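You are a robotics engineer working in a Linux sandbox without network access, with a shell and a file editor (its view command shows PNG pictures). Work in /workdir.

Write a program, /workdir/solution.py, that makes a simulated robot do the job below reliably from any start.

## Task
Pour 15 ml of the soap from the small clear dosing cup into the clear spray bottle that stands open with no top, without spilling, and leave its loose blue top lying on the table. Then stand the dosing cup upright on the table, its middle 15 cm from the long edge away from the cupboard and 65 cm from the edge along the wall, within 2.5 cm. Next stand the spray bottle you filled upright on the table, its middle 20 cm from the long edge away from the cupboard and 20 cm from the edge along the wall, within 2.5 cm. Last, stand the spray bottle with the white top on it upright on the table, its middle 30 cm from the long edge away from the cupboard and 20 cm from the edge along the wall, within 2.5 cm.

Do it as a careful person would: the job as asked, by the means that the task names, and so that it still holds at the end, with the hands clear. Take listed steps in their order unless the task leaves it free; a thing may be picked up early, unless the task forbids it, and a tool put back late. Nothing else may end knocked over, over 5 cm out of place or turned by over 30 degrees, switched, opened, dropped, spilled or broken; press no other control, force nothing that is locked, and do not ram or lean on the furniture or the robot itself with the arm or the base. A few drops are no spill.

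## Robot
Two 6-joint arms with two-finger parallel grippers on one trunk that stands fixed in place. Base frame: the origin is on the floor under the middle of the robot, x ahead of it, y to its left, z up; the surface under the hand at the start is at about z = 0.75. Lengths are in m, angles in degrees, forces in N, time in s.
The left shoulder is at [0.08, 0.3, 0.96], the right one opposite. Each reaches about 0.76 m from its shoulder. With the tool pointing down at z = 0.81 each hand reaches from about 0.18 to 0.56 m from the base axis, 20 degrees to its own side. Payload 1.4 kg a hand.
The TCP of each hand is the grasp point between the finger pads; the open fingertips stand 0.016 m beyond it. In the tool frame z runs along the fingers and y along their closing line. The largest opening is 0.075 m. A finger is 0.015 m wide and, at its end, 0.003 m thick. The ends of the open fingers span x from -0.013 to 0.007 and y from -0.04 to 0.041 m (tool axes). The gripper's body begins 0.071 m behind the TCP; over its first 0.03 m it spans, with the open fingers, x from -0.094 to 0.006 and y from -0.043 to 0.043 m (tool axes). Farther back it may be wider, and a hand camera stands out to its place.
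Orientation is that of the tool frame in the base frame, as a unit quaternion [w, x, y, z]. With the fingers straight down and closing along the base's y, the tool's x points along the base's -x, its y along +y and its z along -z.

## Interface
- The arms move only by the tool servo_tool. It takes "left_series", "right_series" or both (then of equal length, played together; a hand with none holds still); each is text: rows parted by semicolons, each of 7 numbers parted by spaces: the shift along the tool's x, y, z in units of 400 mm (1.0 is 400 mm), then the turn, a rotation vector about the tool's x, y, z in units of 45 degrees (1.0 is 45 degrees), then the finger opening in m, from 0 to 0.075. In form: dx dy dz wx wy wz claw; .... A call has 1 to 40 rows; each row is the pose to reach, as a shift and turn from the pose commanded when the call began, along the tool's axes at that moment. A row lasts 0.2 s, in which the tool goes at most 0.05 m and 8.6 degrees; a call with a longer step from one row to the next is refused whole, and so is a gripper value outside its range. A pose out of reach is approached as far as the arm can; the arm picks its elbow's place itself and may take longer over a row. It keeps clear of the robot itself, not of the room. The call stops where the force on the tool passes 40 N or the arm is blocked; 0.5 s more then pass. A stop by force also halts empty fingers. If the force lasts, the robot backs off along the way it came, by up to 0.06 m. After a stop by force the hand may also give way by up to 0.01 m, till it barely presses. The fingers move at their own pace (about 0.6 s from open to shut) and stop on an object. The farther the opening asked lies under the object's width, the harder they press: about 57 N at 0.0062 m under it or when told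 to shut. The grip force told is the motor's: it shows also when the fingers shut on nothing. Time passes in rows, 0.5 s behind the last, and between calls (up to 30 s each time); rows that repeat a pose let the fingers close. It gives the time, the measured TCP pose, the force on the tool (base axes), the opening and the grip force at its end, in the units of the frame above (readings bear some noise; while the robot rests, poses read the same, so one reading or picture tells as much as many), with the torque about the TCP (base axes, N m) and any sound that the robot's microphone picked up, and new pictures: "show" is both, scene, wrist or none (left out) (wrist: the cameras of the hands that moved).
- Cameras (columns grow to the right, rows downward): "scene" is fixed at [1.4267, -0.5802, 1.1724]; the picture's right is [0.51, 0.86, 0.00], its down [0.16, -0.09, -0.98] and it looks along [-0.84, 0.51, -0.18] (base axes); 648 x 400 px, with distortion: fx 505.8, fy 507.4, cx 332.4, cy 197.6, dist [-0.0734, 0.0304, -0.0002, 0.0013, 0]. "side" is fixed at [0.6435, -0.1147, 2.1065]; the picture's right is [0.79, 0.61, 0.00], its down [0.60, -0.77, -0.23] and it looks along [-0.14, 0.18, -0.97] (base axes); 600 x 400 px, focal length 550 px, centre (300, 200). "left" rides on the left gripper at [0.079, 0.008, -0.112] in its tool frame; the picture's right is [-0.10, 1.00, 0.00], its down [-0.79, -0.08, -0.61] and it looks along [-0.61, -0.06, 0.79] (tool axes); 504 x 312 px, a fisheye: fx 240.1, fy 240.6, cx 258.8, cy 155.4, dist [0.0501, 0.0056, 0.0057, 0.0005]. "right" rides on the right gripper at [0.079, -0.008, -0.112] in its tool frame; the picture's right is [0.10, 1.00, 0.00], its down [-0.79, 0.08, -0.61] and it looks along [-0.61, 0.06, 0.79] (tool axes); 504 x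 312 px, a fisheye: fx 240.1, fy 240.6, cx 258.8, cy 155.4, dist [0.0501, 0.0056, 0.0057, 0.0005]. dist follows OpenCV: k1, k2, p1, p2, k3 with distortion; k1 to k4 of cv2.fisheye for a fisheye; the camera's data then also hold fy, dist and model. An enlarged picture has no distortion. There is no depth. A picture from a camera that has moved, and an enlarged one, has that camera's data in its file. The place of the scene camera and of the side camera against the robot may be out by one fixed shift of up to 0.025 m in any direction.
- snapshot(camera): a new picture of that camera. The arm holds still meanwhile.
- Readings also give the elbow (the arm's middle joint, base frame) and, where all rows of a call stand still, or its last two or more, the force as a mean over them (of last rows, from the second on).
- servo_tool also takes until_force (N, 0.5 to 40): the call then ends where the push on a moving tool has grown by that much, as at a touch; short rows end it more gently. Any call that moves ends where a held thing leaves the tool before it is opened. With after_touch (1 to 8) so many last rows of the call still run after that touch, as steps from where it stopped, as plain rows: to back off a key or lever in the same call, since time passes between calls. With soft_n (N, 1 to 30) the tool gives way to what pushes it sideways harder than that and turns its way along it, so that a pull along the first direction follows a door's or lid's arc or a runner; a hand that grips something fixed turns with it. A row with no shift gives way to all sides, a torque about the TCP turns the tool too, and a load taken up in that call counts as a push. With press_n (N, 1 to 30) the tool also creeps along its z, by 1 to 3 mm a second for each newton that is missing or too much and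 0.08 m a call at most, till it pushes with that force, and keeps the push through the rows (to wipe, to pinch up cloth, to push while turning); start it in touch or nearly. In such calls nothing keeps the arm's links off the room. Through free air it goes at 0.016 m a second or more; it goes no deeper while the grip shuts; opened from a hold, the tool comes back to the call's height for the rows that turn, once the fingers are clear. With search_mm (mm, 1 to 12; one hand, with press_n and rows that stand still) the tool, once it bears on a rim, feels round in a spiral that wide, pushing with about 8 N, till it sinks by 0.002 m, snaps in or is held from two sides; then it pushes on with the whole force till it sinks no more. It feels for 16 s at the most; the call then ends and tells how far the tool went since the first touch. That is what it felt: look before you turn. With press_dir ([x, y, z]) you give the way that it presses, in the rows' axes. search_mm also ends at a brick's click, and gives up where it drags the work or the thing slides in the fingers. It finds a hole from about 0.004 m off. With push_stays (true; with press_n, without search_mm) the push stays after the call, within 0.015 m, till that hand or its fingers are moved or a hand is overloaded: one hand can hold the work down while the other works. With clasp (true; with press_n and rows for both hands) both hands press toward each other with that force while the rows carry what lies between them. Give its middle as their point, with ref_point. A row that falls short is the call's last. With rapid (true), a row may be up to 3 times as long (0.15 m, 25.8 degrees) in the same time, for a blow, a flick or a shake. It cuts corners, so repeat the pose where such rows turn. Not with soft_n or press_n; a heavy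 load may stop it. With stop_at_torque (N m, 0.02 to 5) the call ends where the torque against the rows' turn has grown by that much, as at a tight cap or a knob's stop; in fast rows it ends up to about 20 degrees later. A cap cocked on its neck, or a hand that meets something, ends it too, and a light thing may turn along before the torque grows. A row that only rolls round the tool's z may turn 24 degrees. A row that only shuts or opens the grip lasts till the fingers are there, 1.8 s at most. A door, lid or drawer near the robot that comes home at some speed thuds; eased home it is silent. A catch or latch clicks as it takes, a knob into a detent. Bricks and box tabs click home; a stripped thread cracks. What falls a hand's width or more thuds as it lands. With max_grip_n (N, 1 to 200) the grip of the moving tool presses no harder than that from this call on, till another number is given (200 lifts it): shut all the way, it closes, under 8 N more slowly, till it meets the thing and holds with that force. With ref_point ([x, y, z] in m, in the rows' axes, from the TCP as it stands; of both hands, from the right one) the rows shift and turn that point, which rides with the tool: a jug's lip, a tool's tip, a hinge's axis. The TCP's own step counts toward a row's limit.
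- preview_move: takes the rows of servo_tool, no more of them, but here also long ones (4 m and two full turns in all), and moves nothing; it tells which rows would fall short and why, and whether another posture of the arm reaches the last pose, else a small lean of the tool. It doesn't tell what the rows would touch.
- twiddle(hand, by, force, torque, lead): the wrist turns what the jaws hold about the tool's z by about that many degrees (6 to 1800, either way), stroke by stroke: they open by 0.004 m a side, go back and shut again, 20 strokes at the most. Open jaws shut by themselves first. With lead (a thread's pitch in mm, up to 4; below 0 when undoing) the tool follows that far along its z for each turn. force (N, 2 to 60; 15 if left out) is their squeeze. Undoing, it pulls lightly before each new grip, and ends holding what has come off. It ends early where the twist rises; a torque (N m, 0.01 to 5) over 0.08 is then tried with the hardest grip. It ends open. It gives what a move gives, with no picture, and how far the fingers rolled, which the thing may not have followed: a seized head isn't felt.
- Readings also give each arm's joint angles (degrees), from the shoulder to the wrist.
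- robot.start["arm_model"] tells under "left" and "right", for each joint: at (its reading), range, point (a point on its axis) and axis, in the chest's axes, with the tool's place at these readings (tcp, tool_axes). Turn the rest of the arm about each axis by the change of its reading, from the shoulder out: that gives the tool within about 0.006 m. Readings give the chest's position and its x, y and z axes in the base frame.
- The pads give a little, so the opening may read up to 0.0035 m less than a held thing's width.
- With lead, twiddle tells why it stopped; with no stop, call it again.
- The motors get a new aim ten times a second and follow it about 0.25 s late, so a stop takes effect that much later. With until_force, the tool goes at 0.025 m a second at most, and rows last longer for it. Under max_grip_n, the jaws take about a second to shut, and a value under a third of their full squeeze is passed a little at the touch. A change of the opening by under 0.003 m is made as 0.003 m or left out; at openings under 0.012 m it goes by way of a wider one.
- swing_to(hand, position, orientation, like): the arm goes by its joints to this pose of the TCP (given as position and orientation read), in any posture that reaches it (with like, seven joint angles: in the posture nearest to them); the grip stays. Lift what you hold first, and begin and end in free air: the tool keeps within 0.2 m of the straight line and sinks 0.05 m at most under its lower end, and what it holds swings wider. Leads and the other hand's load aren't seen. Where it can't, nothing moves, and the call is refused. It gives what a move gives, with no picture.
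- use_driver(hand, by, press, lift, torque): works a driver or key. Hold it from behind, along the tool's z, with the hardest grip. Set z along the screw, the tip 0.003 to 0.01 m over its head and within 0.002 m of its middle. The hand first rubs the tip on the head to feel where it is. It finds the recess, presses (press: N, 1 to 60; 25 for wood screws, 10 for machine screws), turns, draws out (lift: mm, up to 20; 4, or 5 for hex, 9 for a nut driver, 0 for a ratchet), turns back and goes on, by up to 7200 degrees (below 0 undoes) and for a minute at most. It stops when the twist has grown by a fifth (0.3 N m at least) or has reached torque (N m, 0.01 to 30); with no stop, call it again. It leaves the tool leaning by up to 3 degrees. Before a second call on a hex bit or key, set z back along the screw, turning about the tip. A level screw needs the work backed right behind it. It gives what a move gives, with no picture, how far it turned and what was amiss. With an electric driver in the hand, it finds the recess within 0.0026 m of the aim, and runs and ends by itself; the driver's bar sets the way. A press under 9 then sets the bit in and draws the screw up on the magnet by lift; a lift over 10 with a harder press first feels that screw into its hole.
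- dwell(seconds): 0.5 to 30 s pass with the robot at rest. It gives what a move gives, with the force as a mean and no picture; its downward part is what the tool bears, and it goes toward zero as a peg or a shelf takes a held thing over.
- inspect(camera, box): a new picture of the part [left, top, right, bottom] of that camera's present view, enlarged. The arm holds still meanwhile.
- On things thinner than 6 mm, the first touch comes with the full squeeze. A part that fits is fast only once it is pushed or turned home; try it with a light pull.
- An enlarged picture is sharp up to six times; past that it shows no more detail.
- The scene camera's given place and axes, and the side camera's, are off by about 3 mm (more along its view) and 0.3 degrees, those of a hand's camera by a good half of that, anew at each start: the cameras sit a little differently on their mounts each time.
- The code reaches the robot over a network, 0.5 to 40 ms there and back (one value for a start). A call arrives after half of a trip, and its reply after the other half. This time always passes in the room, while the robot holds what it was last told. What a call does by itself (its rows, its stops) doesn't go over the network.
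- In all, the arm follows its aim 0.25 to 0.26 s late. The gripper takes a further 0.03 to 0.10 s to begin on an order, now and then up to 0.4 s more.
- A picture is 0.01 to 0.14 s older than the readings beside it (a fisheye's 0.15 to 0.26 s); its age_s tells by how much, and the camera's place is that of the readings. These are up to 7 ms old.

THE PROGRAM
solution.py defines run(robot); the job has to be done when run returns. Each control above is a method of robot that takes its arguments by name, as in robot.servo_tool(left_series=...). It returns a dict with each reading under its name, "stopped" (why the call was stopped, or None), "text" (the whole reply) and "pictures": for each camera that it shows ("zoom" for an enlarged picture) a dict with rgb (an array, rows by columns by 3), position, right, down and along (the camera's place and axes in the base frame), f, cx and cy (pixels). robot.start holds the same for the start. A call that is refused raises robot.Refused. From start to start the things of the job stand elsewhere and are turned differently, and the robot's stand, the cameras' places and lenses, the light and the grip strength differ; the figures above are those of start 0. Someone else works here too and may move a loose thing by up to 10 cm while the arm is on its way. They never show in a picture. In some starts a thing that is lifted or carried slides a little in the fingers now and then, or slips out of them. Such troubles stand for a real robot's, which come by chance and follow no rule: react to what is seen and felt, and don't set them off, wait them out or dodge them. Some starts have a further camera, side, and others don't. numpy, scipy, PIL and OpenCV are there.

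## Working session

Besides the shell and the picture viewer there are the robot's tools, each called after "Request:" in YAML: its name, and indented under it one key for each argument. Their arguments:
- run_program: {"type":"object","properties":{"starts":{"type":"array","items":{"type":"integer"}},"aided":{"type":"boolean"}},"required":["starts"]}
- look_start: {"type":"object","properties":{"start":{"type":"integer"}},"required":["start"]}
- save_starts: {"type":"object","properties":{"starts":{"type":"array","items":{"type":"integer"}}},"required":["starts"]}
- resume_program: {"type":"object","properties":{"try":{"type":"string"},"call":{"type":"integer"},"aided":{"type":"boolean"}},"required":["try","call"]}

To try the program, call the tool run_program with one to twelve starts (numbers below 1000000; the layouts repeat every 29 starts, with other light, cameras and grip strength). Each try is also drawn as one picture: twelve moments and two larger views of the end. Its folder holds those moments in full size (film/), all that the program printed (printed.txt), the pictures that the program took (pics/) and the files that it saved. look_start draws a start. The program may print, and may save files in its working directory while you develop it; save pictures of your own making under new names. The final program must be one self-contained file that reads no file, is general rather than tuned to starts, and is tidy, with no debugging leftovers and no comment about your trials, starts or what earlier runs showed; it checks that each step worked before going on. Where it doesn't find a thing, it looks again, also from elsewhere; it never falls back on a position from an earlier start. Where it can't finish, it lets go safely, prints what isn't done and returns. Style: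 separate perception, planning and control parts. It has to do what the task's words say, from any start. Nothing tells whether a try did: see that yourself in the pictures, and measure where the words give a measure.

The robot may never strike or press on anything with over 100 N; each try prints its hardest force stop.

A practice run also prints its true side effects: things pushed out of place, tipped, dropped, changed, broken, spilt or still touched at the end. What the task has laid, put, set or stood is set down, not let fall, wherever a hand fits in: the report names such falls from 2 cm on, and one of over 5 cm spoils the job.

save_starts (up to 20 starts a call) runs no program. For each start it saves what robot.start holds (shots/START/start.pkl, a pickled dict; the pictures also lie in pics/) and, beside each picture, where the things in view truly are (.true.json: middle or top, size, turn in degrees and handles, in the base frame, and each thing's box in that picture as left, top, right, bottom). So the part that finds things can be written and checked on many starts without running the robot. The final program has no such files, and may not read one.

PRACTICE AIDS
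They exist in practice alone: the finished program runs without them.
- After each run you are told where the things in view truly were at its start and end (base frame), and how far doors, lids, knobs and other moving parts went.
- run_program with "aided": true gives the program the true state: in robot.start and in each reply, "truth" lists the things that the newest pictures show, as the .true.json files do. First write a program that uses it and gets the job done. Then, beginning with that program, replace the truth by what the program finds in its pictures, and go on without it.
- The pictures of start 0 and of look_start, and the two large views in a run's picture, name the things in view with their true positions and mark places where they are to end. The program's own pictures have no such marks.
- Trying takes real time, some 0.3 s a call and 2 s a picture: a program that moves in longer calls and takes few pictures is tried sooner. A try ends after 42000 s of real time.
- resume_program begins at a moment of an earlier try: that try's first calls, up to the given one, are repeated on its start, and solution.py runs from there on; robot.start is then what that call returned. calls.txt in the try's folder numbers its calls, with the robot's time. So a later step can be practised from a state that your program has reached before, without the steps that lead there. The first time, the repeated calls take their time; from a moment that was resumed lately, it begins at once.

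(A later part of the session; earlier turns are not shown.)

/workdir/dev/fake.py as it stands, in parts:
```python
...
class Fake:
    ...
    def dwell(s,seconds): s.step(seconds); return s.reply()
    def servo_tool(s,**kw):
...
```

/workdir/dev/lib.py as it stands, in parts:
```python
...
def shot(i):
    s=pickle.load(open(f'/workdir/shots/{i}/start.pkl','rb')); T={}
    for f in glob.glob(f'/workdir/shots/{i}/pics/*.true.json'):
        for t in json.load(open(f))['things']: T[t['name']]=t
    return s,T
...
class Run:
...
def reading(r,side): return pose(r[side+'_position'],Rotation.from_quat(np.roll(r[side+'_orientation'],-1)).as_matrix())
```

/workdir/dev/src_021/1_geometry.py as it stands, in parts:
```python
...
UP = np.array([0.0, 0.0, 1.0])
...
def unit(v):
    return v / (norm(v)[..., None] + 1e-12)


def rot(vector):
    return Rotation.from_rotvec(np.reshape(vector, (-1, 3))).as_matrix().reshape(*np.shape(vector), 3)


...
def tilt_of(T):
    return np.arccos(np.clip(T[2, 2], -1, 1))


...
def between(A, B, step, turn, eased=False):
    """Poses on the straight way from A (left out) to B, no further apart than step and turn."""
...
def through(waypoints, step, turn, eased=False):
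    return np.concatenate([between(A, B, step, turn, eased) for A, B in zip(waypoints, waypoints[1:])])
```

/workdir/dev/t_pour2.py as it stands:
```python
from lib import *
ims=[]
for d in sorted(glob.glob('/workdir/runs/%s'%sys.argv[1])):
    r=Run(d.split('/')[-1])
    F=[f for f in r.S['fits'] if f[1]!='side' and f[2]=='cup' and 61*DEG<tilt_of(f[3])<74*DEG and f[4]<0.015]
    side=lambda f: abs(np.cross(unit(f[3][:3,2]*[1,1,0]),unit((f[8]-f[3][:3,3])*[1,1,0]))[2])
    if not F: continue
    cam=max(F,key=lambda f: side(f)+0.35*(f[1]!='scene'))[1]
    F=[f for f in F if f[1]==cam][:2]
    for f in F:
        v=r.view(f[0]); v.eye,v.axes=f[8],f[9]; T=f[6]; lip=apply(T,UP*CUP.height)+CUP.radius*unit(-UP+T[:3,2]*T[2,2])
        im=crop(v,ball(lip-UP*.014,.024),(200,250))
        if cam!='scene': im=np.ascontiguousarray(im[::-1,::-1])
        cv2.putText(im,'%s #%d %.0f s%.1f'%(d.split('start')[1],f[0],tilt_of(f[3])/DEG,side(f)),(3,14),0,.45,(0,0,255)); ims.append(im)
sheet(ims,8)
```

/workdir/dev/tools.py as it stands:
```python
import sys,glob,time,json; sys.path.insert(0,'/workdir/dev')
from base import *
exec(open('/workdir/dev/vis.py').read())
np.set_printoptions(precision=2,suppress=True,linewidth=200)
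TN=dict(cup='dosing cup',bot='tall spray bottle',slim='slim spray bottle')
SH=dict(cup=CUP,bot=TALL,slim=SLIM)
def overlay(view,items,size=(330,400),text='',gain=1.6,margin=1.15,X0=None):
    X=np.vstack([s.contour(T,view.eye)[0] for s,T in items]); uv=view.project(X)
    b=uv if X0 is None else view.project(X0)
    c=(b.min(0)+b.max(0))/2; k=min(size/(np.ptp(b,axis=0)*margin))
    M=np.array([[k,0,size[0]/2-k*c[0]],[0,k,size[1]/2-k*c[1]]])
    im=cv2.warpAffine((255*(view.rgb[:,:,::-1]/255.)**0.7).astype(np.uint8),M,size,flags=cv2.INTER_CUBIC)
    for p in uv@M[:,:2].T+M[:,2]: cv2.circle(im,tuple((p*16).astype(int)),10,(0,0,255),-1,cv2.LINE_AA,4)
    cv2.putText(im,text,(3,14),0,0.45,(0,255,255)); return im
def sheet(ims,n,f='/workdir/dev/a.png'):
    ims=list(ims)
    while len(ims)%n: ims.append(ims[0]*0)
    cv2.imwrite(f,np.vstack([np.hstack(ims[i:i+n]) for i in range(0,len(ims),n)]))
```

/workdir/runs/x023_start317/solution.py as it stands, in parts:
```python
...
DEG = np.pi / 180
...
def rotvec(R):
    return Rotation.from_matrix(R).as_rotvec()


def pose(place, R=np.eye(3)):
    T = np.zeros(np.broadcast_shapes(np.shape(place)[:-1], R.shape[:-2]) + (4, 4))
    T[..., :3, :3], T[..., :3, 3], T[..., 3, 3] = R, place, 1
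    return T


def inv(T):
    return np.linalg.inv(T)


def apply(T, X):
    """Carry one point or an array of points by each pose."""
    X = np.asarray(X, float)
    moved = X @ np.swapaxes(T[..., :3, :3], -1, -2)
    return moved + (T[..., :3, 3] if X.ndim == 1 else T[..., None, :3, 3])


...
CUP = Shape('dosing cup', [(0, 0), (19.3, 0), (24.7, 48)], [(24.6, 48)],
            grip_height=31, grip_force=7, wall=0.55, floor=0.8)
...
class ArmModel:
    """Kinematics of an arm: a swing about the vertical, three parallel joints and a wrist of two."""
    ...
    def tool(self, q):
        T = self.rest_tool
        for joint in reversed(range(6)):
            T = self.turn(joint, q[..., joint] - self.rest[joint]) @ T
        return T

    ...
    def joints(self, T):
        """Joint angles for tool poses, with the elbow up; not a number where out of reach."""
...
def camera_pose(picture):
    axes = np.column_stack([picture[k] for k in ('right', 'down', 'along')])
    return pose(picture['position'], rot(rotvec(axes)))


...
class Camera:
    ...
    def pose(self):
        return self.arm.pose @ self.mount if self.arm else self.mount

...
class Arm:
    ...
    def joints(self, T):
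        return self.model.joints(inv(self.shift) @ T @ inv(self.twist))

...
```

View /workdir/dev/a.png

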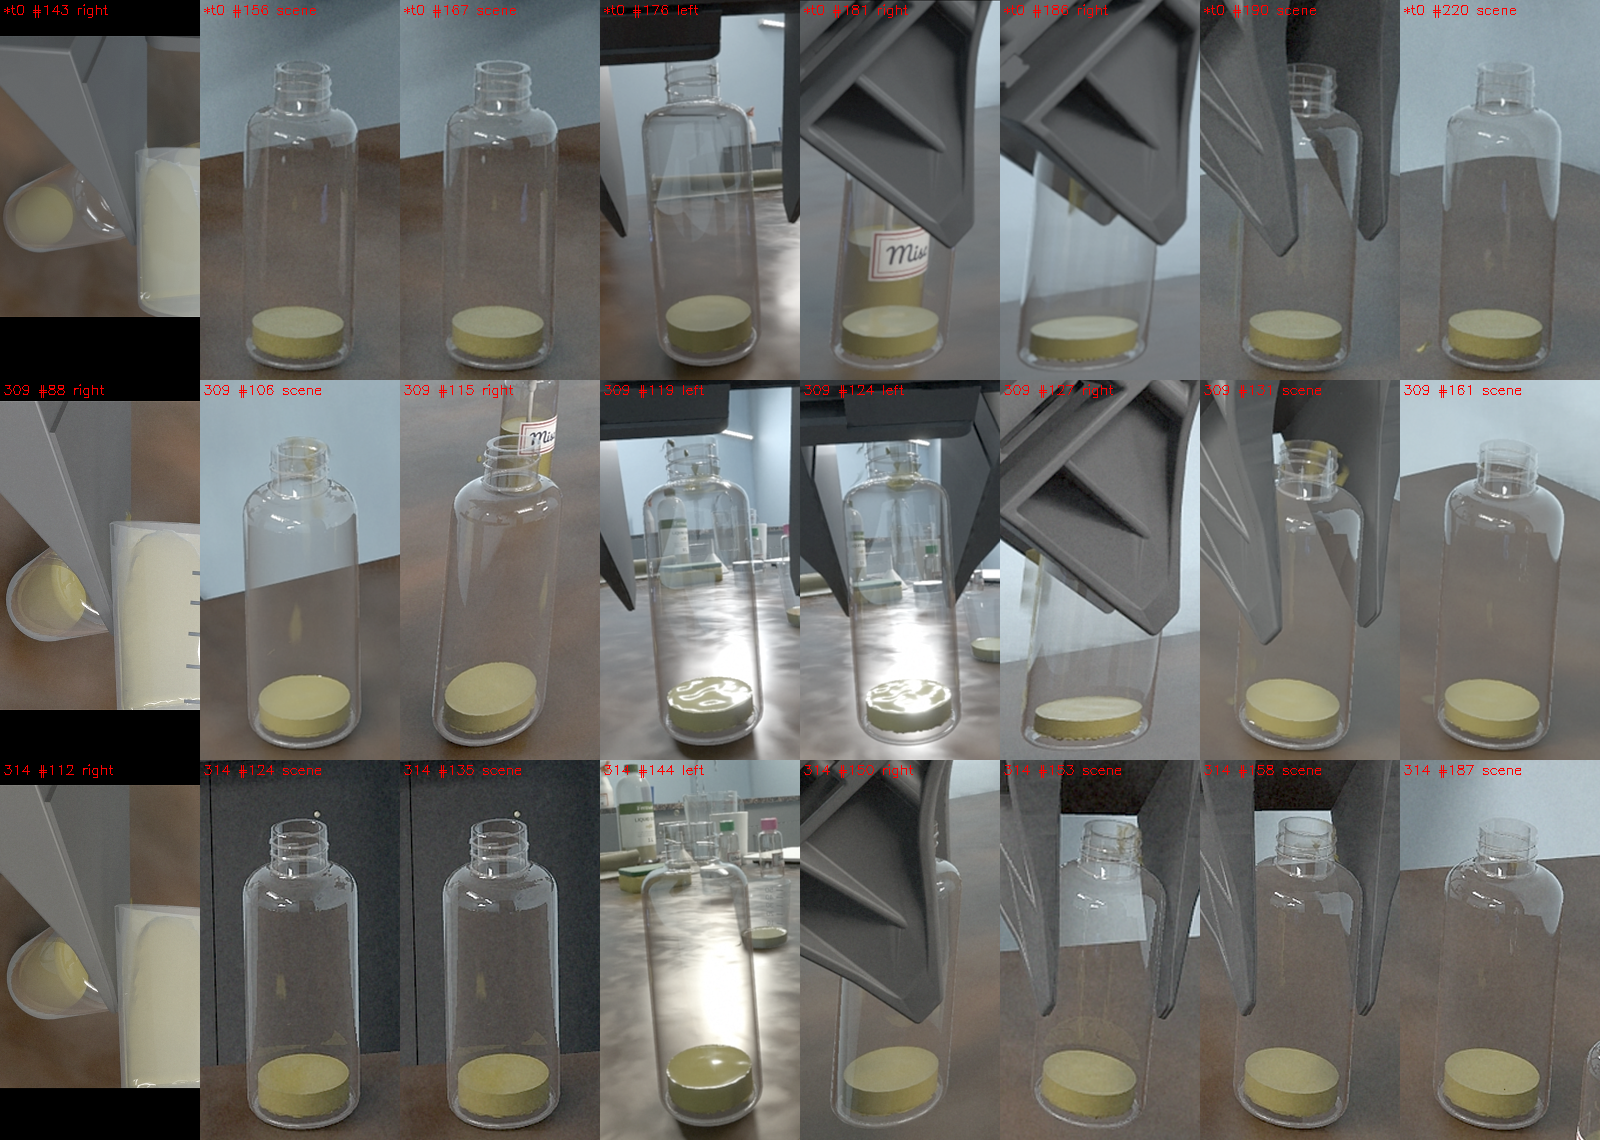

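```bash
cd /workdir && grep -n -E 'TAKE|PUT|move left' runs/023_start309/trace.txt | cut -c1-170; grep -v inspect runs/023_start309/calls.txt | tail -45 | cut -c1-100; python3 - <<'E'
import pickle
s=pickle.load(open('/workdir/shots/0/start.pkl','rb')); print(s['arm_model']['left'])
E
```

```text
7:  10.9   move left 18 to [314. 246. 960.] miss [ 0.6 -0.3  2.1] q [  2. -37. 145.  25.  69. -19.] F [2. 0. 2.] w 74.9
33:  10.9 TAKE cup
149: 121.9 PUT
188: 139.2 TAKE bot
189: 147.7   move left 16 to [363.   4. 920.] miss [-0.3  1.5 -2.1] q [ 42.  14. 108.  22.  92.  -0.] F [-3.  3. -1.] w 74.9
202: 153.2   move left 9 to [394. -22. 850.] miss [-1.8 -0.6 -0.6] q [ 42.  23. 122. -15.  90.   0.] F [1. 1. 2.] w 65.9
205: 155.9   move left 8 to [432. -54. 808.] miss [ 0.7 -0.7  1.3] q [ 42.  37. 110. -19.  91.  -0.] F [-4.  4.  2.] w 65.9
208: 157.3   move left 1 to [432. -54. 808.] miss [ 0.1 -0.4 -1.2] q [ 41.  38. 111. -19.  89.  -2.] F [ 1. -2.  2.] w 65.9
209: 162.4   move left 6 to [433. -54. 837.] miss [-1.7  1.2 -5.2] q [ 41.  34. 110. -14.  88.  -2.] F [-1. -0. -3.] w 37.8
215: 162.4 PUT
219: 169.5   move left 22 to [520. 242. 837.] miss [-1.8 -0.1 -3.6] q [  5.  27. 119. -15.  84.  -5.] F [-4. -0. -0.] w 37.8
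225: 172.3   move left 5 to [520. 242. 814.] miss [-2.  -0.4 -3. ] q [  5.  31. 120. -20.  85.  -5.] F [-0.  0.  3.] w 37.8
226: 173.1   move left 1 to [520. 242. 814.] miss [-0.3  0.6 -1.2] q [  5.  31. 120. -20.  85.  -5.] F [ 5. -0. -3.] w 37.8
230: 175.1   move left 3 to [520. 243. 808.] miss [-0.2  0.3 -0.1] q [  5.  32. 120. -21.  86.  -5.] F [ 0. -1.  3.] w 37.8
233: 176.6   move left 3 to [520. 243. 803.] miss [3.  0.4 4.5] q [  5.  32. 120. -23.  85.  -5.] F [0. 0. 4.] w 37.8
237: 183.3   move left 22 to [314. 246. 960.] miss [ 0.5 -0.5  1.8] q [ -2. -31. 142.  23.  64. -25.] F [5. 1. 1.] w 66.7
243: 183.3 TAKE slim
244: 187.8   move left 14 to [499. 134. 920.] miss [-0.8  0.4  0.1] q [19. 26. 92. 27. 90. -1.] F [-2.  2.  0.] w 74.9
257: 192.5   move left 9 to [545. 120. 852.] miss [1.1 0.2 3.1] q [19. 37. 91. 11. 90. -1.] F [-4.  1.  1.] w 59.7
260: 194.9   move left 8 to [585. 109. 802.] miss [0.7 0.8 1.1] q [18. 51. 79. 10. 89. -2.] F [-7.  2.  1.] w 59.7
263: 196.0   move left 1 to [585. 109. 802.] miss [ 1.9 -1.3  2.3] q [18. 51. 79.  9. 90. -1.] F [-7.  4.  2.] w 59.7
264: 196.7   move left 1 to [585. 109. 802.] miss [-0.9  0.2 -0.3] q [18. 51. 80.  9. 89. -1.] F [ 3.  0. -0.] w 59.7
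265: 201.8   move left 6 to [582. 110. 830.] miss [-3.3  1.4 -7. ] q [18. 48. 78. 16. 89. -1.] F [-0.  1. -3.] w 31.6
266: 202.8   move left 2 to [582. 110. 830.] miss [-2.3  0.8 -5.6] q [18. 48. 78. 14. 89. -1.] F [ 8. -2. -2.] w 31.6
272: 202.8 PUT
276: 207.5   move left 14 to [613. 241. 831.] miss [-1.6  1.6 -2.2] q [  7.  51.  73.  19. 103.  16.] F [-9.  0.  0.] w 31.6
282: 209.8   move left 5 to [614. 241. 808.] miss [-0.8 -0.2 -1.6] q [  7.  53.  73.  17. 103.  16.] F [-5.  2.  1.] w 31.6
286: 211.4   move left 3 to [613. 240. 801.] miss [-1.1  0.1 -1.6] q [  7.  54.  73.  16. 103.  16.] F [-4. -1.  2.] w 31.6
289: 212.8   move left 3 to [612. 240. 795.] miss [ 2.3 -1.4  4.6] q [  7.  54.  73.  15. 103.  16.] F [ 1. -0.  3.] w 31.6
293: 221.1   move left 28 to [314. 246. 960.] miss [ 0.4 -0.1  3.9] q [ -2. -31. 142.  24.  64. -25.] F [ 4. -1.  2.] w 59.3
95 95.0 s servo_tool
96 96.5 s dwell
101 100.6 s servo_tool
102 102.1 s dwell
106 105.6 s servo_tool
107 107.1 s dwell
111 109.2 s servo_tool
112 110.8 s dwell
116 114.1 s servo_tool
117 116.6 s dwell
118 121.9 s servo_tool
120 126.9 s servo_tool
124 129.0 s servo_tool
125 129.7 s servo_tool
128 131.3 s servo_tool
130 132.6 s servo_tool
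132 134.3 s servo_tool
133 139.2 s servo_tool
145 147.7 s servo_tool
155 153.2 s servo_tool
157 155.9 s servo_tool
159 157.3 s servo_tool
160 160.6 s servo_tool
162 162.4 s servo_tool
167 169.5 s servo_tool
171 172.3 s servo_tool
172 173.1 s servo_tool
175 175.1 s servo_tool
177 176.6 s servo_tool
179 178.4 s servo_tool
180 183.3 s servo_tool
186 187.8 s servo_tool
196 192.5 s servo_tool
198 194.9 s servo_tool
200 196.0 s servo_tool
201 196.7 s servo_tool
202 200.0 s servo_tool
204 201.8 s servo_tool
205 202.8 s servo_tool
210 207.5 s servo_tool
214 209.8 s servo_tool
217 211.4 s servo_tool
219 212.8 s servo_tool
221 215.0 s servo_tool
222 221.1 s servo_tool
{'at': [0.01, 26.67, 0.0, 93.23, 60.15, 89.49, -0.36], 'range': [[-148.0, 173.0], [-88.0, 118.0], [0.0, 0.0], [2.0, 175.0], [-88.0, 88.0], [2.0, 178.0], [-118.0, 118.0]], 'point': [[0.06, 0.3, -0.0409], [0.08, 0.3, 0.0], [0.08, 0.3, 0.0], [0.1985, 0.2999, 0.2359], [0.4408, 0.2999, 0.1658], [0.4802, 0.2999, 0.0918], [0.4407, 0.2996, 0.0565]], 'axis': [[0.0, 0.0, -1.0], [0.0002, 1.0, 0.0], [0.0, 0.0, 0.0], [0.0002, 1.0, 0.0], [0.0002, 1.0, 0.0], [1.0, -0.0002, -0.0008], [0.0008, 0.0088, 1.0]], 'slides': [False, False, False, False, False, False, False], 'tcp': [0.3966, 0.2987, -0.0745], 'tool_axes': [[-1.0, 0.0066, 0.0007], [0.0066, 0.9999, -0.0088], [-0.0008, -0.0088, -1.0]]}
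```

```bash
cd /workdir && cp solution.py dev/sol_023.py && cat > dev/e7.py <<'E'

def run(robot):
    start=dict(robot.start); start['arm_model']=_AM; start['chest position']=[0,0,.96]; start['chest axes']=np.eye(3)
    m=ArmModel(start,'left')
    rd=lambda r: pose(r['left_position'],Rotation.from_quat(np.roll(r['left_orientation'],-1)).as_matrix())
    cmd=[rd(robot.start)]; q0=m.joints(cmd[0]); axis=cmd[0][2,:3]
    def go(a,b,n):
        P=m.tool(np.linspace(a,b,n+1)[1:]); st=inv(cmd[0])@P
        rows=np.hstack([st[:,:3,3]/.4,rotvec(st[:,:3,:3])/(45*DEG)])
        r=robot.servo_tool(left_series='; '.join(' '.join('%.5f'%v for v in (*row,0)) for row in rows)); cmd[0]=P[-1]
        print(r['stopped'],'tilt %.0f'%(np.arccos(rd(r)[2,:3]@axis)/DEG),r['left_position']); return b
    lens=robot.snapshot(camera='scene')['pictures']['scene']
    def look():
        d=apply(inv(camera_pose(lens)),cmd[0][:3,3]); c=d[:2]/d[2]*lens['f']+[lens['cx'],lens['cy']]
        robot.inspect(camera='scene',box=[int(v) for v in (*(c-50),*(c+50))])
    q=go(q0,np.array([41,25,100,-15,88,-2])*DEG,12); robot.dwell(seconds=1); look()
    q=go(q,np.array([41,25,100,-15,88,55])*DEG,10); robot.dwell(seconds=1); look()
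    q=go(q,q0,14); robot.dwell(seconds=4); look()
    q=go(q,np.array([41,25,100,-15,88,-2])*DEG,12)
    q=go(q,np.array(_Q)*DEG,30); look(); robot.dwell(seconds=6); look()
    q=go(q,q0,30); robot.dwell(seconds=3); look()
E
cd dev; python3 - <<'E'
from lib import *
s,_=shot(309); m=ArmModel(s,'left'); q0=np.array([41,34,110,-14,88,-2])*DEG; ax=m.tool(q0)[2,:3]
best=[]
for a in range(-80,81,10):
  for b in range(20,161,10):
    for c in (-105,105):
        T=m.tool(np.array([41,35,100,a,b,c])*DEG); best.append((np.arccos(T[2,:3]@ax)/DEG,a,b,c,T[:3,3].round(2).tolist()))
best.sort(reverse=True); print(best[:6])
_,a,b,c,_=best[0]
src=''.join(open(f).read() for f in sorted(glob.glob('/workdir/src/[123]*.py')))
open('/workdir/solution.py','w').write(src+'_AM=%r\n_Q=%r\n'%(s['arm_model'],[41,35,100,a,b,c])+open('e7.py').read())
E
```

```text
Traceback (most recent call last):
  File "<stdin>", line 2, in <module>
  File "/workdir/dev/lib.py", line 7, in shot
    s=pickle.load(open(f'/workdir/shots/{i}/start.pkl','rb')); T={}
                  ~~~~^^^^^^^^^^^^^^^^^^^^^^^^^^^^^^^^^^^^^^
FileNotFoundError: [Errno 2] No such file or directory: '/workdir/shots/309/start.pkl'
```

```bash
cd /workdir/dev; python3 - <<'E'
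from lib import *
s,_=shot(19); m=ArmModel(s,'left'); q0=np.array([41,34,110,-14,88,-2])*DEG; ax=m.tool(q0)[2,:3]
best=[]
for a in range(-80,81,10):
  for b in range(20,161,10):
    for c in (-105,105):
        T=m.tool(np.array([41,35,100,a,b,c])*DEG); best.append((np.arccos(T[2,:3]@ax)/DEG,a,b,c,T[:3,3].round(2).tolist()))
best.sort(reverse=True); print(best[:6])
_,a,b,c,_=best[0]
src=''.join(open(f).read() for f in sorted(glob.glob('/workdir/src/[123]*.py')))
open('/workdir/solution.py','w').write(src+'_AM=%r\n_Q=%r\n'%(s['arm_model'],[41,35,100,a,b,c])+open('e7.py').read())
E
```

```text
[(np.float64(136.67791747663586), -80, 140, 105, [0.54, 0.01, 1.18]), (np.float64(136.18889483938088), -80, 40, -105, [0.41, -0.14, 1.18]), (np.float64(136.11041396108746), -80, 130, 105, [0.54, -0.02, 1.19]), (np.float64(135.82993142268077), -80, 150, 105, [0.55, 0.04, 1.17]), (np.float64(135.61271493510864), -80, 50, -105, [0.44, -0.13, 1.19]), (np.float64(135.35947608172995), -80, 30, -105, [0.39, -0.15, 1.17])]
```

```bash
cd /workdir; sed -i "s/        robot.inspect(camera='scene',box=\[int(v) for v in (\*(c-50),\*(c+50))\])/        c=np.clip(c,50,[598,350]); robot.inspect(camera='scene',box=[int(v) for v in (*(c-50),*(c+50))])/" solution.py; tail -12 solution.py | cut -c1-150
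```

```text
        r=robot.servo_tool(left_series='; '.join(' '.join('%.5f'%v for v in (*row,0)) for row in rows)); cmd[0]=P[-1]
        print(r['stopped'],'tilt %.0f'%(np.arccos(rd(r)[2,:3]@axis)/DEG),r['left_position']); return b
    lens=robot.snapshot(camera='scene')['pictures']['scene']
    def look():
        d=apply(inv(camera_pose(lens)),cmd[0][:3,3]); c=d[:2]/d[2]*lens['f']+[lens['cx'],lens['cy']]
        c=np.clip(c,50,[598,350]); robot.inspect(camera='scene',box=[int(v) for v in (*(c-50),*(c+50))])
    q=go(q0,np.array([41,25,100,-15,88,-2])*DEG,12); robot.dwell(seconds=1); look()
    q=go(q,np.array([41,25,100,-15,88,55])*DEG,10); robot.dwell(seconds=1); look()
    q=go(q,q0,14); robot.dwell(seconds=4); look()
    q=go(q,np.array([41,25,100,-15,88,-2])*DEG,12)
    q=go(q,np.array(_Q)*DEG,30); look(); robot.dwell(seconds=6); look()
    q=go(q,q0,30); robot.dwell(seconds=3); look()
```

Request:
resume_program:
  try: "023_start309"
  call: 162
  aided: true

```text
start 309: the program ran to its end; ended at 205 s after 18 calls; force stops 0; side effects: spilled 11 ml or g; big sprayer is still touched; something was spilt; picture: runs/024_start309/film.png
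truly, at the start (base frame, m): dosing cup middle [0.539, -0.107, 0.774], turned -19.0 degrees; tall spray bottle middle [0.447, -0.042, 0.803], turned -23.0 degrees; table top top [0.8, -0.175, 0.75], turned 0.0 degrees; slim spray bottle middle [0.6, 0.12, 0.795], turned 0.0 degrees; white spray button middle [0.6, 0.12, 0.859], slid to -0.0 (shut 0.0, open 0.005); spray hood middle [0.6, 0.12, 0.856], turned 0.0 degrees; spray top middle [0.6, 0.12, 0.803], turned 0.0 degrees; jar lid middle [0.69, -0.35, 0.779], turned 0.0 degrees; travel jar middle [0.69, -0.35, 0.766], turned 0.0 degrees; bottle cap middle [0.7, -0.48, 0.831], turned -85.0 degrees; medium travel bottle middle [0.7, -0.48, 0.793], turned -85.0 degrees; spray top middle [0.75, 0.132, 0.762], turned 0.0 degrees; bottle cap middle [0.79, -0.485, 0.831], turned -95.0 degrees; blue spray button middle [0.75, 0.069, 0.762], slid to -0.0 (shut 0.0, open 0.005); sponge middle [0.82, -0.35, 0.766]; medium travel bottle middle [0.79, -0.485, 0.793], turned -95.0 degrees
truly, at the end (base frame, m): dosing cup middle [0.498, -0.2, 0.774], turned -60.0 degrees; tall spray bottle middle [0.45, -0.043, 0.834], turned -24.0 degrees; table top top [0.8, -0.175, 0.75], turned 0.0 degrees; slim spray bottle middle [0.6, 0.12, 0.795], turned 0.0 degrees; spray top middle [0.6, 0.12, 0.803], turned 0.0 degrees; spray hood middle [0.6, 0.12, 0.856], turned 0.0 degrees; white spray button middle [0.6, 0.12, 0.859], slid to -0.0 (shut 0.0, open 0.005); blue spray button middle [0.75, 0.069, 0.762], slid to -0.0 (shut 0.0, open 0.005); spray top middle [0.75, 0.132, 0.762], turned 0.0 degrees; jar lid middle [0.69, -0.35, 0.779], turned 0.0 degrees; travel jar middle [0.69, -0.35, 0.766], turned 0.0 degrees
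truly, parts that move: white spray button slides from 0 (shut) to 5 (open) mm: -0 at the start, -0 to -0 on the way, -0 at the end; blue spray button slides from 0 (shut) to 5 (open) mm: -0 at the start, -0 to -0 on the way, -0 at the end
None tilt 19 [0.4918, -0.0823, 0.9828]
None tilt 51 [0.473, -0.1143, 1.005]
None tilt 2 [0.452, -0.0478, 0.8503]
None tilt 19 [0.493, -0.0813, 0.9836]
None tilt 138 [0.5424, 0.0128, 1.1924]
None tilt 1 [0.4525, -0.0467, 0.8395]
```

```bash
cd /workdir/dev; python3 - <<'E'
from lib import *
fs=sorted(glob.glob('/workdir/runs/024_start309/pics/*zoom.png'))[-6:]
sheet([cv2.resize((255*(cv2.imread(f)/255.)**.65).astype(np.uint8),(520,520)) for f in fs],3)
E
```

```text
(no output)
```

View /workdir/dev/a.png

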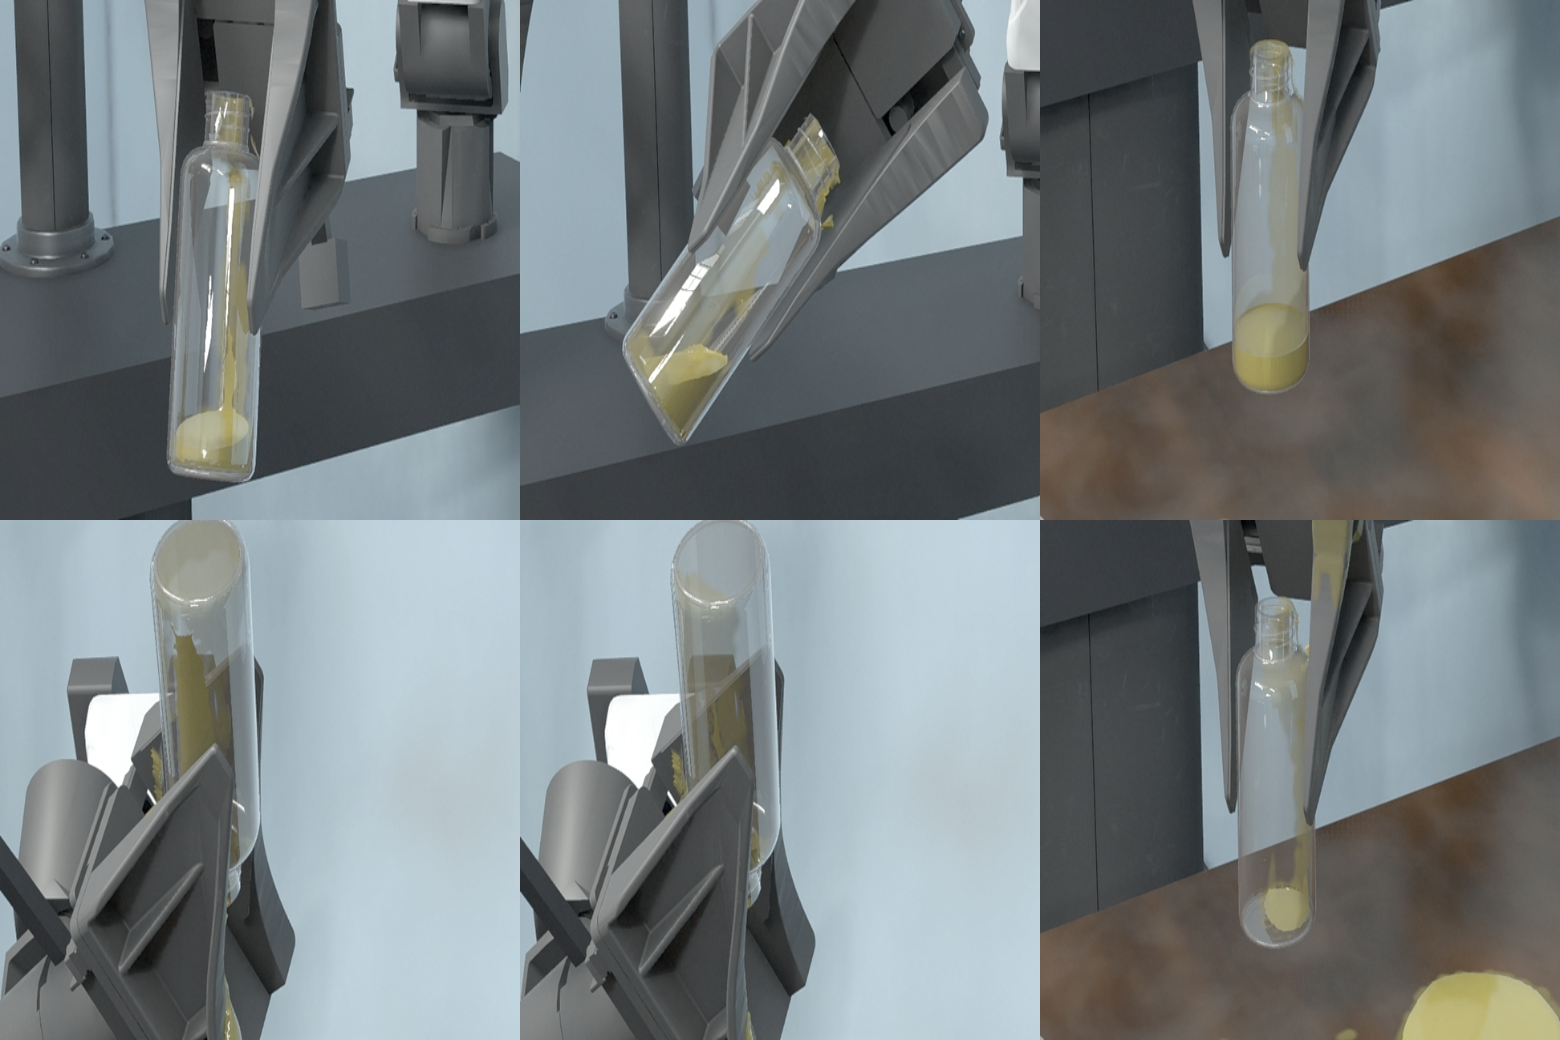

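```bash
cd /workdir
mv runs/023_start317 runs/x023_start317; cd dev; python3 t_pour2.py '023*'
```

```text
(no output)
```

View /workdir/dev/a.png

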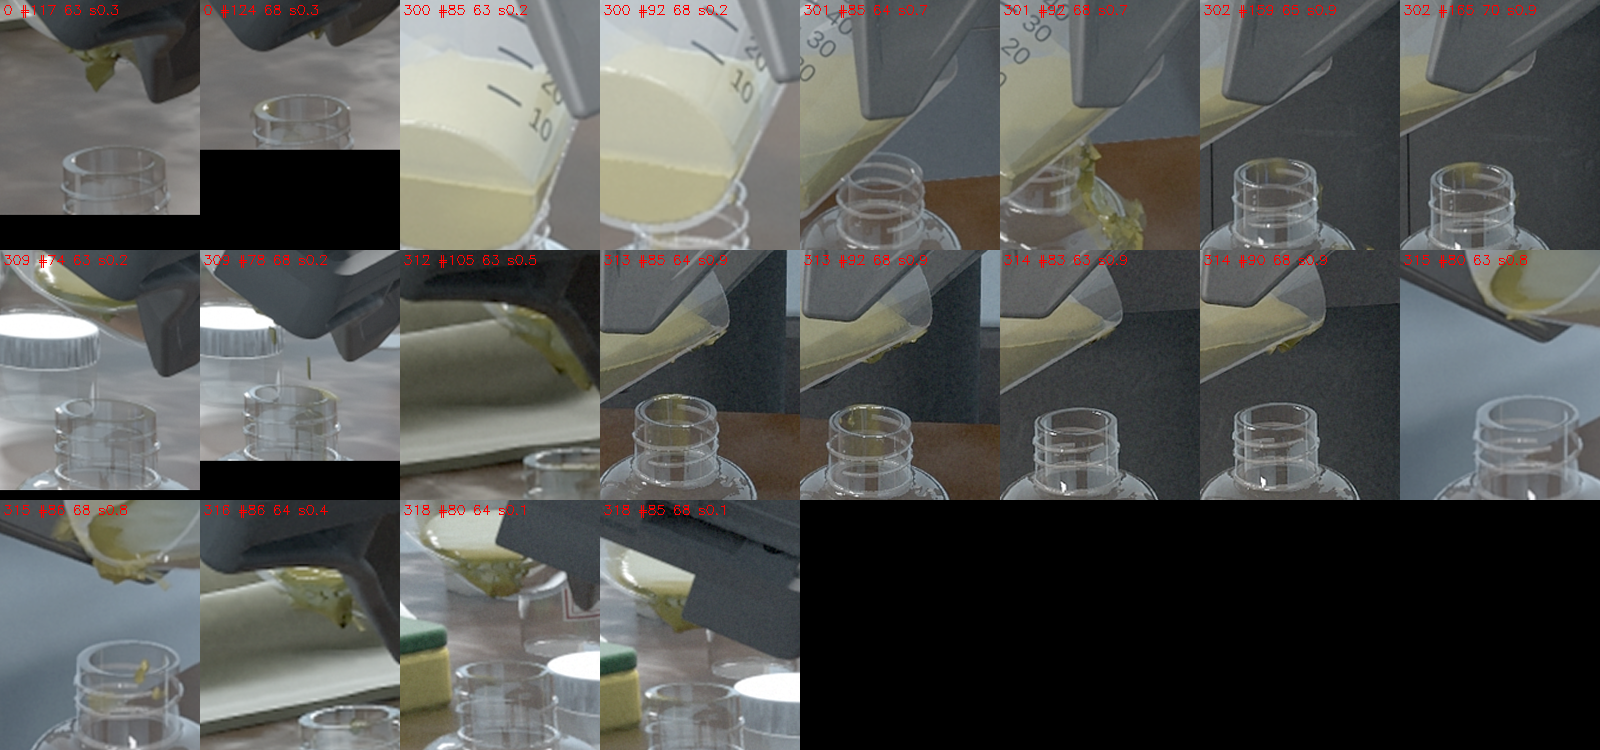

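```bash
cd /workdir/dev; cat > mk8.py <<'E'
"""mk8.py RUN dforward_mm dup_mm deg_per_row rows_per_call [dside]: replay the pour from ~59deg without pauses"""
from lib import *
r=Run(sys.argv[1]); df,du,speed,per=map(float,sys.argv[2:6]); ds=float(sys.argv[6]) if len(sys.argv)>6 else 0
C=r.S['calls']; nums=[int(l.split()[0]) for l in open(r.d+'/calls.txt') if l[0].isdigit() and 'inspect' not in l and 'start' not in l]
dw=[i for i,c in enumerate(C) if c[0]=='dwell' and c[1]['seconds']==1]
assert len(nums)==len(C),(len(nums),len(C))
T=np.eye(4); P=[T]
for i in dw[1:]:
    rows=np.array([[float(v) for v in row.split()] for row in C[i-1][1]['right_series'].split(';')])
    Q=T@pose(rows[:,:3]*.4,rot(rows[:,3:6]*45*DEG)); T=Q[-1]; P.append(T)
rows=np.array([[float(v) for v in row.split()] for row in C[dw[-1]+1][1]['right_series'].split(';')])
B=T@pose(rows[:,:3]*.4,rot(rows[:,3:6]*45*DEG))
R0=reading(C[dw[0]][2],'right')
f=[f for f in r.S['fits'] if f[1]=='scene' and f[2]=='cup' and tilt_of(f[3])>56*DEG][0]; Tc=f[6]
lip=apply(Tc,UP*CUP.height)+CUP.radius*unit(-UP+Tc[:3,2]*Tc[2,2]); fw=unit(Tc[:3,2]*[1,1,0])
S=pose(R0[:3,:3].T@(fw*df+UP*du+np.cross(UP,fw)*ds)/1e3)
way=S@through(P,.01,speed*DEG); B=S@B
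d=(lip-UP*.018-f[8])@f[9]
src=open('/workdir/src/1_geometry.py').read()+'''
S=np.array(%r); WAY=np.array(%r); B=np.array(%r); D=np.array(%r); PER=%d
def run(robot):
    cmd=[np.eye(4)]
    def go(P):
        st=inv(cmd[0])@P; rows=np.hstack([st[:,:3,3]/.4,rotvec(st[:,:3,:3])/(45*DEG)])
        robot.servo_tool(right_series='; '.join(' '.join('%%.6f'%%v for v in (*row,0)) for row in rows)); cmd[0]=P[-1]
    lens=robot.snapshot(camera='scene')['pictures']['scene']; u=D[:2]/D[2]; c=u*(1+lens['dist'][0]*(u@u))*lens['f']+[lens['cx'],lens['cy']]
    look=lambda dy=0: robot.inspect(camera='scene',box=[int(v) for v in (*(c-[14,16-dy]),*(c+[14,16+dy]))])
    go(between(np.eye(4),S,.002,1)); robot.dwell(seconds=2); look()
    for i in range(0,len(WAY),PER): go(WAY[i:i+PER]); look()
    robot.dwell(seconds=1.5); look(); go(B); look(); robot.dwell(seconds=5); look(); look(45)
'''%(S.tolist(),way.tolist(),B.tolist(),d.tolist(),per)
open('/workdir/solution.py','w').write(src); print('resume at',nums[dw[0]],len(way),'rows')
E
cat > t8.py <<'E'
from lib import *
ims=[]
for g in sys.argv[1:]:
    d=sorted(glob.glob('/workdir/runs/'+g+'*'))[-1]; fs=sorted(glob.glob(d+'/pics/*.png'),key=lambda f:int(f.split('/')[-1].split('_')[0]))
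    i=max(i for i,f in enumerate(fs) if 'scene' in f.split('/')[-1])
    a=[cv2.resize((255*(cv2.imread(f)/255.)**.6).astype(np.uint8),(200,229),interpolation=cv2.INTER_AREA) for f in fs[i+1:] if 'zoom' in f]
    ims+=a+[np.zeros((229,200,3),np.uint8)]*(-len(a)%8)
sheet(ims,8)
E
python3 mk8.py '023*t314' 0 0 0.5 4
```

```text
resume at 91 42 rows
```

Request:
resume_program:
  try: "023_start314"
  call: 91

```text
start 314: the program ran to its end; ended at 176 s after 33 calls; force stops 0; side effects: dosing cup tipped; dosing cup is still touched; picture: runs/025_start314/film.png
truly, at the start (base frame, m): dosing cup middle [0.529, -0.115, 0.774], turned 29.0 degrees; tall spray bottle middle [0.426, -0.014, 0.803], turned 178.0 degrees; table top top [0.85, -0.175, 0.75], turned 0.0 degrees; slim spray bottle middle [0.65, 0.12, 0.795], turned 0.0 degrees; white spray button middle [0.65, 0.12, 0.859], slid to -0.0 (shut 0.0, open 0.005); spray hood middle [0.65, 0.12, 0.856], turned 0.0 degrees; spray top middle [0.65, 0.12, 0.803], turned 0.0 degrees; jar lid middle [0.74, -0.35, 0.779], turned 0.0 degrees; travel jar middle [0.74, -0.35, 0.766], turned 0.0 degrees; bottle cap middle [0.75, -0.48, 0.831], turned -85.0 degrees; medium travel bottle middle [0.75, -0.48, 0.793], turned -85.0 degrees
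truly, at the end (base frame, m): dosing cup middle [0.434, -0.036, 0.893], turned 61.0 degrees; tall spray bottle middle [0.426, -0.014, 0.803], turned 178.0 degrees; table top top [0.85, -0.175, 0.75], turned 0.0 degrees; slim spray bottle middle [0.65, 0.12, 0.795], turned 0.0 degrees; white spray button middle [0.65, 0.12, 0.859], slid to -0.0 (shut 0.0, open 0.005); spray hood middle [0.65, 0.12, 0.856], turned 0.0 degrees; spray top middle [0.65, 0.12, 0.803], turned 0.0 degrees; blue spray button middle [0.8, 0.069, 0.762], slid to -0.0 (shut 0.0, open 0.005); spray top middle [0.8, 0.132, 0.762], turned 0.0 degrees
truly, parts that move: white spray button slides from 0 (shut) to 5 (open) mm: -0 at the start, -0 to -0 on the way, -0 at the end; blue spray button slides from 0 (shut) to 5 (open) mm: -0 at the start, -0 to -0 on the way, -0 at the end
```

```bash
cd /workdir/dev; ls ../runs/025*/pics | head -30; python3 t8.py 025
```

```text
112_scene.json
112_scene.png
115_zoom.json
115_zoom.png
117_zoom.json
117_zoom.png
119_zoom.json
119_zoom.png
121_zoom.json
121_zoom.png
124_zoom.json
124_zoom.png
126_zoom.json
126_zoom.png
128_zoom.json
128_zoom.png
130_zoom.json
130_zoom.png
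132_zoom.json
132_zoom.png
134_zoom.json
134_zoom.png
137_zoom.json
137_zoom.png
139_zoom.json
139_zoom.png
141_zoom.json
141_zoom.png
143_zoom.json
143_zoom.png
```

View /workdir/dev/a.png

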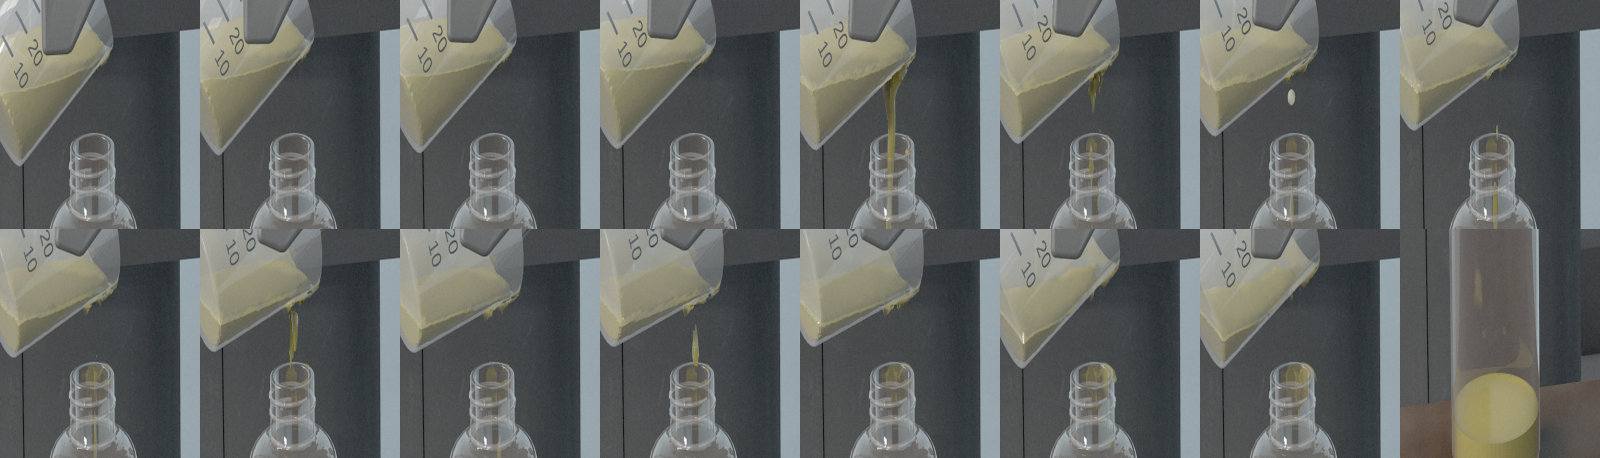

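```bash
cd /workdir/dev; cat > t8.py <<'E'
from lib import *
ims=[]
def sq(f):
    a=cv2.imread(f); h,w=a.shape[:2]; k=int(h*.4); a=a[:,w//2-k:w//2+k]
    return cv2.resize((255*(a/255.)**.6).astype(np.uint8),(200,250),interpolation=cv2.INTER_AREA)
for g in sys.argv[1:]:
    d=sorted(glob.glob('/workdir/runs/'+g+'*'))[-1]; fs=sorted(glob.glob(d+'/pics/*.png'),key=lambda f:int(f.split('/')[-1].split('_')[0]))
    i=max(i for i,f in enumerate(fs) if 'scene' in f.split('/')[-1])
    a=[sq(f) for f in fs[i+1:] if 'zoom' in f]
    ims+=a+[np.zeros((250,200,3),np.uint8)]*(-len(a)%8)
sheet(ims,8)
E
python3 mk8.py '023*t314' 0 -6 1.0 4
```

```text
resume at 91 22 rows
```

Request:
resume_program:
  try: "023_start314"
  call: 91

```text
start 314: the program ran to its end; ended at 169 s after 23 calls; force stops 0; side effects: dosing cup tipped; dosing cup is still touched; picture: runs/026_start314/film.png
truly, at the start (base frame, m): dosing cup middle [0.529, -0.115, 0.774], turned 29.0 degrees; tall spray bottle middle [0.426, -0.014, 0.803], turned 178.0 degrees; table top top [0.85, -0.175, 0.75], turned 0.0 degrees; slim spray bottle middle [0.65, 0.12, 0.795], turned 0.0 degrees; white spray button middle [0.65, 0.12, 0.859], slid to -0.0 (shut 0.0, open 0.005); spray hood middle [0.65, 0.12, 0.856], turned 0.0 degrees; spray top middle [0.65, 0.12, 0.803], turned 0.0 degrees; jar lid middle [0.74, -0.35, 0.779], turned 0.0 degrees; travel jar middle [0.74, -0.35, 0.766], turned 0.0 degrees; bottle cap middle [0.75, -0.48, 0.831], turned -85.0 degrees; medium travel bottle middle [0.75, -0.48, 0.793], turned -85.0 degrees
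truly, at the end (base frame, m): dosing cup middle [0.435, -0.037, 0.886], turned 61.0 degrees; tall spray bottle middle [0.426, -0.014, 0.803], turned 178.0 degrees; table top top [0.85, -0.175, 0.75], turned 0.0 degrees; slim spray bottle middle [0.65, 0.12, 0.795], turned 0.0 degrees; white spray button middle [0.65, 0.12, 0.859], slid to -0.0 (shut 0.0, open 0.005); spray hood middle [0.65, 0.12, 0.856], turned 0.0 degrees; spray top middle [0.65, 0.12, 0.803], turned 0.0 degrees; blue spray button middle [0.8, 0.069, 0.762], slid to -0.0 (shut 0.0, open 0.005); spray top middle [0.8, 0.132, 0.762], turned 0.0 degrees
truly, parts that move: white spray button slides from 0 (shut) to 5 (open) mm: -0 at the start, -0 to -0 on the way, -0 at the end; blue spray button slides from 0 (shut) to 5 (open) mm: -0 at the start, -0 to -0 on the way, -0 at the end
```

```bash
cd /workdir/dev; python3 t8.py 025 026
```

```text
(no output)
```

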